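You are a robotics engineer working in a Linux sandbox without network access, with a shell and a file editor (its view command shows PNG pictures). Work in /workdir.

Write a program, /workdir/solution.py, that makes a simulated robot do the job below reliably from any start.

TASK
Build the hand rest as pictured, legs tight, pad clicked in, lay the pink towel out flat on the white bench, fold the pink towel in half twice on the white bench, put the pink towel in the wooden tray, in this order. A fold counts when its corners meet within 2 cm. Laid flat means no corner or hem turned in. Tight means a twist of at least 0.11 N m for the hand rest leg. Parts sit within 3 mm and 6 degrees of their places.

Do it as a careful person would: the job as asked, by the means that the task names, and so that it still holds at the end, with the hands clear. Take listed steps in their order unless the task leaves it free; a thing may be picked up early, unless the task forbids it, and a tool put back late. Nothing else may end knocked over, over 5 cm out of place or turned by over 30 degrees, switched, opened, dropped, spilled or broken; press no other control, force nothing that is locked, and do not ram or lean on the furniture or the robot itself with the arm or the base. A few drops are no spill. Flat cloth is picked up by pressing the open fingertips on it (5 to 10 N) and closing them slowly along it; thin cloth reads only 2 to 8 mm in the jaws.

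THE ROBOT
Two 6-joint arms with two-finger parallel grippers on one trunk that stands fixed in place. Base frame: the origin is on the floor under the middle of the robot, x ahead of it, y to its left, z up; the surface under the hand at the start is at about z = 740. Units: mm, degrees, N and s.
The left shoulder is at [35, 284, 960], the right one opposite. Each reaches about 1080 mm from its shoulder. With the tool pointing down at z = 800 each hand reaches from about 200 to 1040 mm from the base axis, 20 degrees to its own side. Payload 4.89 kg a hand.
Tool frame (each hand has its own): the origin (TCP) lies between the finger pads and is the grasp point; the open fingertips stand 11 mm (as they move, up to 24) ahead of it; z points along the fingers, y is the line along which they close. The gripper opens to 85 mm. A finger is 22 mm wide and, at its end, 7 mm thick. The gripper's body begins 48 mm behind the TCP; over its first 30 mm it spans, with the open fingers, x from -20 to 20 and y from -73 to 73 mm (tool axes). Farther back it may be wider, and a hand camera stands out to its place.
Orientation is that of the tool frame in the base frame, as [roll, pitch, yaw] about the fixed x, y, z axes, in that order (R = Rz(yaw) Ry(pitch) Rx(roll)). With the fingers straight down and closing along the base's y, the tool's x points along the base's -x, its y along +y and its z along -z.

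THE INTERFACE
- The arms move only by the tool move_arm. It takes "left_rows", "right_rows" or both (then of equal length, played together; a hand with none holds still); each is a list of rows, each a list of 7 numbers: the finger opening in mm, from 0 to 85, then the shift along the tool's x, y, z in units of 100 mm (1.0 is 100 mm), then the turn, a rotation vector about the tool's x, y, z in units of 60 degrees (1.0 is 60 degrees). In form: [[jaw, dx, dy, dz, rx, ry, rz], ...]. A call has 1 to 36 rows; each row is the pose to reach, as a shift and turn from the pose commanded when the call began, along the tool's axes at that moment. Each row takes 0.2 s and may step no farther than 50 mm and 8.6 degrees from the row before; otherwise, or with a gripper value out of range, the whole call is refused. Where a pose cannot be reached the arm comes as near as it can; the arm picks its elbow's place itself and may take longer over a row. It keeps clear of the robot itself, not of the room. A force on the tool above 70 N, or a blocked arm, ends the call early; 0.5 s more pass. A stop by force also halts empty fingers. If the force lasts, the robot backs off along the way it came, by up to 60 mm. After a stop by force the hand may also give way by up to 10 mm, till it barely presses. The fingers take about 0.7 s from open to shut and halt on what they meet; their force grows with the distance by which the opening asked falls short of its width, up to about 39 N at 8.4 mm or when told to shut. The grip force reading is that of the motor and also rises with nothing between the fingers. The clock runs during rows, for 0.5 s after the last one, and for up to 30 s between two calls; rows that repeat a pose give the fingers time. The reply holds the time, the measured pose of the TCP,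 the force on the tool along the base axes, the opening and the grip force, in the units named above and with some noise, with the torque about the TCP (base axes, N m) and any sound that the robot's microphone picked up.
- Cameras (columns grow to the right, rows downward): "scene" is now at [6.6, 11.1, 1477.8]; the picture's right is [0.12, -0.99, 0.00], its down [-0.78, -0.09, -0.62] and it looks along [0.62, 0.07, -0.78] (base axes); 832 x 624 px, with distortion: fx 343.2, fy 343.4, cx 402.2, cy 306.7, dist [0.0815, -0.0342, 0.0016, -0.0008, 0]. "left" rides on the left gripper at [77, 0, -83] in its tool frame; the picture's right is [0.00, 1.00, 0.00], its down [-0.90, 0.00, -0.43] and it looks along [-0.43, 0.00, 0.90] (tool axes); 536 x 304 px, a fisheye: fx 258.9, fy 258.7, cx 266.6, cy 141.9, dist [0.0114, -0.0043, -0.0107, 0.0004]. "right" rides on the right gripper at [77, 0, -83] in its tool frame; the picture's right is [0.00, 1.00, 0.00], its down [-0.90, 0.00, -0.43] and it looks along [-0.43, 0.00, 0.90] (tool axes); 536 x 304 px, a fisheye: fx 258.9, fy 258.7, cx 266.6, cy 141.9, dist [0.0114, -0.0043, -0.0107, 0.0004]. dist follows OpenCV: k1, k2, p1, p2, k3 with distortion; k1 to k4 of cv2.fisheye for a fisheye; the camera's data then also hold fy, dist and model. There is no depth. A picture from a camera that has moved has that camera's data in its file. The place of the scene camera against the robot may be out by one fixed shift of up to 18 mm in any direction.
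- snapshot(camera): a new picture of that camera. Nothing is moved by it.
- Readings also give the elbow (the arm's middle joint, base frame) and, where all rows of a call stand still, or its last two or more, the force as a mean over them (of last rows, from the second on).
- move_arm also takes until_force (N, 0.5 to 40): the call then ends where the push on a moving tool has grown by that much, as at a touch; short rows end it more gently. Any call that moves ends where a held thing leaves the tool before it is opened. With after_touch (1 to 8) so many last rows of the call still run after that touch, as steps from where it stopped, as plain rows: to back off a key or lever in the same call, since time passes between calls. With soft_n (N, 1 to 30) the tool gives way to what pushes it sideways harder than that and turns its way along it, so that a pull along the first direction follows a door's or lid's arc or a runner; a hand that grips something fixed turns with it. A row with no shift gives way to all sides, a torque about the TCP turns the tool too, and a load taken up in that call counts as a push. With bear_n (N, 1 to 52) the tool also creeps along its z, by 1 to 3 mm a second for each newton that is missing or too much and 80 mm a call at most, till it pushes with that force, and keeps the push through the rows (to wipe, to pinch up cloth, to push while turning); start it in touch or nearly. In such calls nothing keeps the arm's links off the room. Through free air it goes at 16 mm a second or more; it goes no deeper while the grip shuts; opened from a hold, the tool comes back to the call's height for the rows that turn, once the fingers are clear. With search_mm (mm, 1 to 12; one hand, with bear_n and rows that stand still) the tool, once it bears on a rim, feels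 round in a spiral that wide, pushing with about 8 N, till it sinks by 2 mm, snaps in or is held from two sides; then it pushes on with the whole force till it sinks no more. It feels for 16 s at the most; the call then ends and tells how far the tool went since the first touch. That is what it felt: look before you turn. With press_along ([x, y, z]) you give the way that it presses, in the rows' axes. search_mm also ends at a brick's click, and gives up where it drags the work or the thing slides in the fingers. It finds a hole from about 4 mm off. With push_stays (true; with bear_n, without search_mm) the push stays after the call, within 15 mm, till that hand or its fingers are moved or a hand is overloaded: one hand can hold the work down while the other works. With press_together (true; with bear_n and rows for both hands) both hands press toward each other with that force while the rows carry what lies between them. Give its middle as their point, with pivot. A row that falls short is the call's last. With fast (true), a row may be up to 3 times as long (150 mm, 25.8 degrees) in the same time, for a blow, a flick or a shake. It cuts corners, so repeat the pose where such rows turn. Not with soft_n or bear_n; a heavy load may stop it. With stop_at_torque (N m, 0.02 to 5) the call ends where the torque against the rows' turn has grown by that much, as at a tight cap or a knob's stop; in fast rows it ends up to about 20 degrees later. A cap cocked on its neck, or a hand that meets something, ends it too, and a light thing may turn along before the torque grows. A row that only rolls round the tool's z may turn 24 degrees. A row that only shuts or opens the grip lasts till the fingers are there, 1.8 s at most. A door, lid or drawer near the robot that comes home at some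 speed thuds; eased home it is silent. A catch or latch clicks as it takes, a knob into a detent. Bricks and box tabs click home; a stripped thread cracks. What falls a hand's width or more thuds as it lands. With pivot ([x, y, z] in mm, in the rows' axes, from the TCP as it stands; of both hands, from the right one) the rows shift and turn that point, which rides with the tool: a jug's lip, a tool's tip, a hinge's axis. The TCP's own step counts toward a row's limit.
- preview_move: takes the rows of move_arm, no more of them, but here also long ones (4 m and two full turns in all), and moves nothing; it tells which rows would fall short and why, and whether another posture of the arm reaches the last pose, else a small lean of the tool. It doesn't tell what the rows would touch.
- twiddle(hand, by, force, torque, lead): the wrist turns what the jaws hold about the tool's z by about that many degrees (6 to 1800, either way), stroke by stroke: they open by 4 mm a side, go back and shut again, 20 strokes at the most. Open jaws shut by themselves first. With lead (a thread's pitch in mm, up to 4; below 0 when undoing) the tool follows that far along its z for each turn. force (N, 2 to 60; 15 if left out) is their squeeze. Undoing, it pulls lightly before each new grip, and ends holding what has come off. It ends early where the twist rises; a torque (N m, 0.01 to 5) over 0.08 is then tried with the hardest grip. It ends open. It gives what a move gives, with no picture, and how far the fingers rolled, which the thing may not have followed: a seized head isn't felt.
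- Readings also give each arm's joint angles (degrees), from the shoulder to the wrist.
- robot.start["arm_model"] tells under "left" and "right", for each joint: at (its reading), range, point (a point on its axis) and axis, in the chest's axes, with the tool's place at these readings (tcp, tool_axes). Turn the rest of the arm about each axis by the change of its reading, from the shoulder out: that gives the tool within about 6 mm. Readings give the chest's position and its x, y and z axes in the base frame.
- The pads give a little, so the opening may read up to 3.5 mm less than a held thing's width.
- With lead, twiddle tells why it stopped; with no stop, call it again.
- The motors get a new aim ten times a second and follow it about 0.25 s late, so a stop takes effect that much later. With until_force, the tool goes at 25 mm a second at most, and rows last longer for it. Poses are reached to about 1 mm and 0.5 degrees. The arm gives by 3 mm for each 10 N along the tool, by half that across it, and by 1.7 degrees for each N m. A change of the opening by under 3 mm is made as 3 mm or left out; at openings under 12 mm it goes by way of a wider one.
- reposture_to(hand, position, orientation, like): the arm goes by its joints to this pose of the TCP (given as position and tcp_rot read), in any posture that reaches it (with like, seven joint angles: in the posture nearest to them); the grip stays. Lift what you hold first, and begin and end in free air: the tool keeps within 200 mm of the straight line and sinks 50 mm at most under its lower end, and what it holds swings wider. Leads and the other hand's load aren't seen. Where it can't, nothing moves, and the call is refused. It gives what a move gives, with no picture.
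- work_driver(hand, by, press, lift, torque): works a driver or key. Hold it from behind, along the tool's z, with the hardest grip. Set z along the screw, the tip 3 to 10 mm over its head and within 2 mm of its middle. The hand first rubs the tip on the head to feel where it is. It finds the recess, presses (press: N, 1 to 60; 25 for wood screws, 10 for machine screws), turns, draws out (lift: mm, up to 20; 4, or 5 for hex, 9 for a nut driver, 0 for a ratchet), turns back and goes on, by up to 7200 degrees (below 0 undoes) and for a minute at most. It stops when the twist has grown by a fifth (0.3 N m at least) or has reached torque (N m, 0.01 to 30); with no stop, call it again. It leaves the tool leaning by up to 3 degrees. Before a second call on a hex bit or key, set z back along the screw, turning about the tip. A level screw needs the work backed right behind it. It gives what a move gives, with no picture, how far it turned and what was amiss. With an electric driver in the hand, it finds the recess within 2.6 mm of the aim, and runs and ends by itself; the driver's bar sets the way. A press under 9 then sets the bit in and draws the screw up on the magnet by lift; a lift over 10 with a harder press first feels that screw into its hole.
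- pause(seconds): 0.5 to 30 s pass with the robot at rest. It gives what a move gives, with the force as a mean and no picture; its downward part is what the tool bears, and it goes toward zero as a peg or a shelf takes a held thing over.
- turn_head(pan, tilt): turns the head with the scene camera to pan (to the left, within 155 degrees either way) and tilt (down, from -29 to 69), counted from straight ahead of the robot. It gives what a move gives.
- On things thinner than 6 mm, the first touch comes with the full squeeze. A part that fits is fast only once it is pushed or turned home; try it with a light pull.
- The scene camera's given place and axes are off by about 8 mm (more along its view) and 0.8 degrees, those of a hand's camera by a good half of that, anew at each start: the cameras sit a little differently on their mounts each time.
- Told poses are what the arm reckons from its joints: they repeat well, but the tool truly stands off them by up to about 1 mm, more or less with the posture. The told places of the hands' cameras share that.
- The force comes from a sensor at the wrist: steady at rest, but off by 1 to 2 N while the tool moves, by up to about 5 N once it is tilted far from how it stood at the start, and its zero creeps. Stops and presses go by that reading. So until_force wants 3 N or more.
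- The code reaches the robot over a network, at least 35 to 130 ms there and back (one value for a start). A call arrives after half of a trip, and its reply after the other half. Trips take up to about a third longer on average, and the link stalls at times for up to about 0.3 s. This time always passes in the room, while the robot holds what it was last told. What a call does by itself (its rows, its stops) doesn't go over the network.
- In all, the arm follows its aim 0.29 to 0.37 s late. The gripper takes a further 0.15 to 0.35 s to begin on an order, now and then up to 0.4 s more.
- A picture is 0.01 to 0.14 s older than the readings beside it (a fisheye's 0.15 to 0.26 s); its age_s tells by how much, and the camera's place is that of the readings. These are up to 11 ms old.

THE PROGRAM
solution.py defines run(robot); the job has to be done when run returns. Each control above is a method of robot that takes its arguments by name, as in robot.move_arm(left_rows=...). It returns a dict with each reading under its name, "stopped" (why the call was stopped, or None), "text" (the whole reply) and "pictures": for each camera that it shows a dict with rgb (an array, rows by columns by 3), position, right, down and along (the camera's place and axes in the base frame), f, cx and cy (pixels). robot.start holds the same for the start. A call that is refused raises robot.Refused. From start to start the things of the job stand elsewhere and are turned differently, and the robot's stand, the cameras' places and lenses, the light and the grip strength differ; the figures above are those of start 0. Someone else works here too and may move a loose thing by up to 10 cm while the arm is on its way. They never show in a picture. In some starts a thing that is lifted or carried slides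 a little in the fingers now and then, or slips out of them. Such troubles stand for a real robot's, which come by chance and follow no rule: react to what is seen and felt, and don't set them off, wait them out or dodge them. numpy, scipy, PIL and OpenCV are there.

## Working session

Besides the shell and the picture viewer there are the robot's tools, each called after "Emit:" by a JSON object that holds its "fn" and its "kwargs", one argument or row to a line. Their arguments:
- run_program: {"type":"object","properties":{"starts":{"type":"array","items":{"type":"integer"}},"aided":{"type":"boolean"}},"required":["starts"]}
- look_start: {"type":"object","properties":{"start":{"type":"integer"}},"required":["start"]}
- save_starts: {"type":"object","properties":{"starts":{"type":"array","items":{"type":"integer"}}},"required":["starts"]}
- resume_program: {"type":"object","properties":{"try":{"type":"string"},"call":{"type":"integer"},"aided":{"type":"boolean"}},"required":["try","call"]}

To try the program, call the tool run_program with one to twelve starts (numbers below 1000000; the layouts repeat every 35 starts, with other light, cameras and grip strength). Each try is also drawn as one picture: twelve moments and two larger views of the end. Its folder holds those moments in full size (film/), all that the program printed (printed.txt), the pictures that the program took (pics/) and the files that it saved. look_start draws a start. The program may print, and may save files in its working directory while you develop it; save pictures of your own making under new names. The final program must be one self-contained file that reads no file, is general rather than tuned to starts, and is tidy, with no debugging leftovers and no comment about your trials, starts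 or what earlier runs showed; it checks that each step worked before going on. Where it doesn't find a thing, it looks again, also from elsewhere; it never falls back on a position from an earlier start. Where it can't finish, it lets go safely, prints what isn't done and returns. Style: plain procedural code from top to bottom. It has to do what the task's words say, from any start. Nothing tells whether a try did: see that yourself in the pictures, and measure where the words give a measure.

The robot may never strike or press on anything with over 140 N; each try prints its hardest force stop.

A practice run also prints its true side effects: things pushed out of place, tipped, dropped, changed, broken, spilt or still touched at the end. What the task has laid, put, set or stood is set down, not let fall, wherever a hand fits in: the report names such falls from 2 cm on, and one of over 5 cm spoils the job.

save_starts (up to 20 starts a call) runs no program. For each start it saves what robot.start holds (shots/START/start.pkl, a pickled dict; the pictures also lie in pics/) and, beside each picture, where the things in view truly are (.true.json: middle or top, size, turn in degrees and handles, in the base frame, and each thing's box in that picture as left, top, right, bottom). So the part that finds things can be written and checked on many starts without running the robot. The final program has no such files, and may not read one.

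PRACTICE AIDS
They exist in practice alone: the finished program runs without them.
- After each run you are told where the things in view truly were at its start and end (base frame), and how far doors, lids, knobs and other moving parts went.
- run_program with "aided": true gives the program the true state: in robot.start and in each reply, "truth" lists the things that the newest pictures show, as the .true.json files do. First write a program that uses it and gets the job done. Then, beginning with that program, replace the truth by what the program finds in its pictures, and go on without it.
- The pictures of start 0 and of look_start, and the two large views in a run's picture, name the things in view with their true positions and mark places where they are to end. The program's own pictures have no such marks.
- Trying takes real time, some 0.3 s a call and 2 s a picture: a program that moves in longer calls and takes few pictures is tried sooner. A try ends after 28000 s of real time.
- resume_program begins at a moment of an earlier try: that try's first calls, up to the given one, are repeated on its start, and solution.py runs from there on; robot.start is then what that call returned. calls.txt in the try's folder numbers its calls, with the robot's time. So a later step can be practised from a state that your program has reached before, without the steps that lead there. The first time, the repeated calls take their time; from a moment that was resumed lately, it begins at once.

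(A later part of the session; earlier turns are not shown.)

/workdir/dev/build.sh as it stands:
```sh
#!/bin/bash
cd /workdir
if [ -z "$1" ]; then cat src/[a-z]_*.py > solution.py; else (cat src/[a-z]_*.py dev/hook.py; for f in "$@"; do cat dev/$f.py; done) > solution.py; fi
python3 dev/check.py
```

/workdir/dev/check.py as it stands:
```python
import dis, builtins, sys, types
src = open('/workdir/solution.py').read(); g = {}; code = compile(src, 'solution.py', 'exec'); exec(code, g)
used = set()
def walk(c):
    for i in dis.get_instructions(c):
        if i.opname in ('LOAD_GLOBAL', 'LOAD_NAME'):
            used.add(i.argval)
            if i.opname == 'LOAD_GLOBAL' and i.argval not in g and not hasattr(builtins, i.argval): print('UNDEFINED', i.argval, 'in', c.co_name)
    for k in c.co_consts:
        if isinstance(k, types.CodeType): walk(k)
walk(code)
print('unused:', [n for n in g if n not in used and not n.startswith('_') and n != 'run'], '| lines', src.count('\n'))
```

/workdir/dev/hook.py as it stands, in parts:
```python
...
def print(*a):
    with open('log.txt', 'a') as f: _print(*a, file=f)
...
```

```bash
cd /workdir; bash dev/build.sh; cmp solution.py dev/solution_054.py && echo clean-restored; for s in 364 407 401; do echo == $s; grep -A14 -B3 "find_leg_on_base" runs/054_start$s/log.txt | cut -c1-200; grep "TRUE hand rest leg" runs/054_start$s/log.txt; done
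```

```text
unused: [] | lines 1135
clean-restored
== 364
      #68 snap right
      #70 snap right
      #72 snap right
 find_leg_on_base ([594.3,-202.9,-0.0]) -> [582.9,-192.0,810.0,0.0,0.0,0.0]
      #74 snap right
   part_unmoved ([582.9,-192.0,810.0,0.0,0.0,0.0] (24 24)) -> True
      #76 t152 {'until_force': 6} r [582.7,-192.4,810.3] F[-0.2,0.4,0.4] w44.4 
      TRUE hand rest leg [584.0, -193.0, 791.0] 13.0 0
  grasp ([582.9,-192.0,810.0,0.0,0.0,0.0] (24 24)) -> True
      TRUE hand rest leg [639.0, -203.0, 834.0] 13.0 0
      TRUE hand rest leg [639.0, -203.0, 791.0] 13.0 0
      #79 t160 {'until_force': 4} r [637.7,-202.5,810.3] F[-0.2,0.1,0.9] w23.5 stopped in row 17 (right hand): the force on the tool changed by as much as was asked; the commanded pose now 
  touch_down ([637.3,-202.9,811.0,0.0,0.0,0.0] 24 42) -> -0.70
      TRUE hand rest leg [659.0, -204.0, 810.0] 12.0 0
      TRUE hand rest leg [660.0, -203.0, 795.0] 13.0 0
      #81 t163 {'until_force': 4} r [659.3,-203.0,814.2] F[0.4,0.1,0.5] w23.5 stopped in row 7 (right hand): the force on the tool changed by as much as was asked; the commanded pose now l
  touch_down ([659.3,-202.9,814.3,0.0,0.0,0.0] 24 14) -> -0.10
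 seat ([582.9,-192.0,810.0,0.0,0.0,0.0] [659.3,-202.9,815.0,0.0,0.0,0.0] [637.3,-202.9,811.0,0.0,0.0,0.0] (24 24)) -> True
      TRUE hand rest leg [455.0, -186.0, 780.0] 21.0 0
      TRUE hand rest leg [401.0, -349.0, 780.0] 41.0 0
      TRUE hand rest leg [584.0, -196.0, 851.0] 14.0 1
      TRUE hand rest leg [584.0, -196.0, 792.0] 14.0 1
      TRUE hand rest leg [584.0, -193.0, 791.0] 13.0 0
      TRUE hand rest leg [639.0, -203.0, 834.0] 13.0 0
      TRUE hand rest leg [639.0, -203.0, 791.0] 13.0 0
      TRUE hand rest leg [659.0, -204.0, 810.0] 12.0 0
      TRUE hand rest leg [660.0, -203.0, 795.0] 13.0 0
      TRUE hand rest leg [660.0, -203.0, 792.0] 53.0 0
== 407
      #68 snap right
      #70 snap right
      #72 snap right
 find_leg_on_base ([544.5,-152.0,-0.1]) -> [533.2,-140.1,810.0,0.0,0.0,0.0]
      #74 snap right
   part_unmoved ([533.2,-140.1,810.0,0.0,0.0,0.0] (24 24)) -> True
      #76 t156 {'until_force': 6} r [533.5,-140.1,810.3] F[0.4,-0.7,1.0] w44.8 
      TRUE hand rest leg [533.0, -140.0, 791.0] 42.0 0
  grasp ([533.2,-140.1,810.0,0.0,0.0,0.0] (24 24)) -> True
      TRUE hand rest leg [588.0, -152.0, 834.0] 42.0 0
      TRUE hand rest leg [588.0, -152.0, 791.0] 42.0 0
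      #79 t164 {'until_force': 4} r [587.5,-152.2,810.6] F[0.1,-0.4,1.0] w24.0 stopped in row 17 (right hand): the force on the tool changed by as much as was asked; the commanded pose now 
  touch_down ([587.5,-152.1,811.0,0.0,0.0,0.0] 24 42) -> -0.40
      TRUE hand rest leg [610.0, -151.0, 810.0] 43.0 0
      TRUE hand rest leg [610.0, -151.0, 801.0] 43.0 0
      #81 t167 {'until_force': 4} r [609.7,-151.7,820.4] F[0.0,-0.2,1.7] w24.0 stopped in row 5 (right hand): the force on the tool changed by as much as was asked; the commanded pose now l
  touch_down ([609.5,-152.1,814.6,0.0,0.0,0.0] 24 14) -> 5.80
      TRUE hand rest leg [610.0, -154.0, 795.0] 43.0 0
      TRUE hand rest leg [346.0, -294.0, 780.0] 88.0 0
      TRUE hand rest leg [396.0, -163.0, 780.0] 43.0 0
      TRUE hand rest leg [533.0, -145.0, 871.0] 43.0 1
      TRUE hand rest leg [533.0, -145.0, 792.0] 43.0 0
      TRUE hand rest leg [533.0, -140.0, 791.0] 42.0 0
      TRUE hand rest leg [588.0, -152.0, 834.0] 42.0 0
      TRUE hand rest leg [588.0, -152.0, 791.0] 42.0 0
      TRUE hand rest leg [610.0, -151.0, 810.0] 43.0 0
      TRUE hand rest leg [610.0, -151.0, 801.0] 43.0 0
      TRUE hand rest leg [610.0, -154.0, 795.0] 43.0 0
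      TRUE hand rest leg [610.0, -154.0, 792.0] 83.0 0
== 401
      #68 snap right
      #70 snap right
      #72 snap right
 find_leg_on_base ([545.0,-104.0,0.1]) -> [534.5,-112.1,810.0,0.0,0.0,0.0]
      #74 snap right
   part_unmoved ([534.5,-112.1,810.0,0.0,0.0,0.0] (24 24)) -> True
      #76 t154 {'until_force': 6} r [535.1,-112.8,810.2] F[-0.2,0.1,0.7] w44.9 
      TRUE hand rest leg [534.0, -113.0, 791.0] -142.0 0
  grasp ([534.5,-112.1,810.0,0.0,0.0,0.0] (24 24)) -> True
      TRUE hand rest leg [587.0, -104.0, 834.0] -142.0 0
      TRUE hand rest leg [588.0, -104.0, 792.0] -142.0 0
      #79 t161 {'until_force': 4} r [588.4,-103.9,810.4] F[0.1,0.0,0.6] w23.6 stopped in row 17 (right hand): the force on the tool changed by as much as was asked; the commanded pose now 
  touch_down ([588.0,-103.9,811.0,0.0,0.0,0.0] 24 42) -> -0.60
      TRUE hand rest leg [609.0, -103.0, 810.0] -142.0 0
      TRUE hand rest leg [610.0, -103.0, 795.0] -142.0 0
      #81 t165 {'until_force': 4} r [610.6,-103.3,814.2] F[-0.5,0.1,1.6] w23.6 stopped in row 7 (right hand): the force on the tool changed by as much as was asked; the commanded pose now l
  touch_down ([610.0,-103.9,814.4,0.0,0.0,0.0] 24 14) -> -0.20
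 seat ([534.5,-112.1,810.0,0.0,0.0,0.0] [610.0,-103.9,815.0,0.0,0.0,0.0] [588.0,-103.9,811.0,0.0,0.0,0.0] (24 24)) -> True
      TRUE hand rest leg [342.0, -155.0, 780.0] 18.0 0
      TRUE hand rest leg [355.0, -205.0, 780.0] -142.0 0
      TRUE hand rest leg [534.0, -115.0, 872.0] -142.0 0
      TRUE hand rest leg [534.0, -115.0, 791.0] -141.0 0
      TRUE hand rest leg [534.0, -113.0, 791.0] -142.0 0
      TRUE hand rest leg [587.0, -104.0, 834.0] -142.0 0
      TRUE hand rest leg [588.0, -104.0, 792.0] -142.0 0
      TRUE hand rest leg [609.0, -103.0, 810.0] -142.0 0
      TRUE hand rest leg [610.0, -103.0, 795.0] -142.0 0
      TRUE hand rest leg [610.0, -103.0, 792.0] -93.0 0
```

```bash
cd /workdir; cmp solution.py dev/solution_054.py && echo clean; grep -in "truth\|hook\|open(\|pickle\|imwrite" solution.py; grep -c "^def run" solution.py; python -c "import solution; print('imports', callable(solution.run))"; timeout 60 python dev/mock.py | tail -5; grep -n "print(" solution.py; head -9 solution.py
```

```text
clean
1
imports True
1112:    print(f'Stopped: {trouble}. Not done: {", ".join(STEPS[state["done"]:]) or "take the hands clear"}.')
1120:        print(f'The hands are not clear: {more}.')
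1133:        print('The job is done.')
import math

import cv2
import numpy as np
from scipy.optimize import least_squares
from scipy.spatial.transform import Rotation

STEPS = ('build the hand rest', 'lay the towel flat', 'fold the towel twice', 'put the towel in the tray')
HANDS = ('left', 'right')
```

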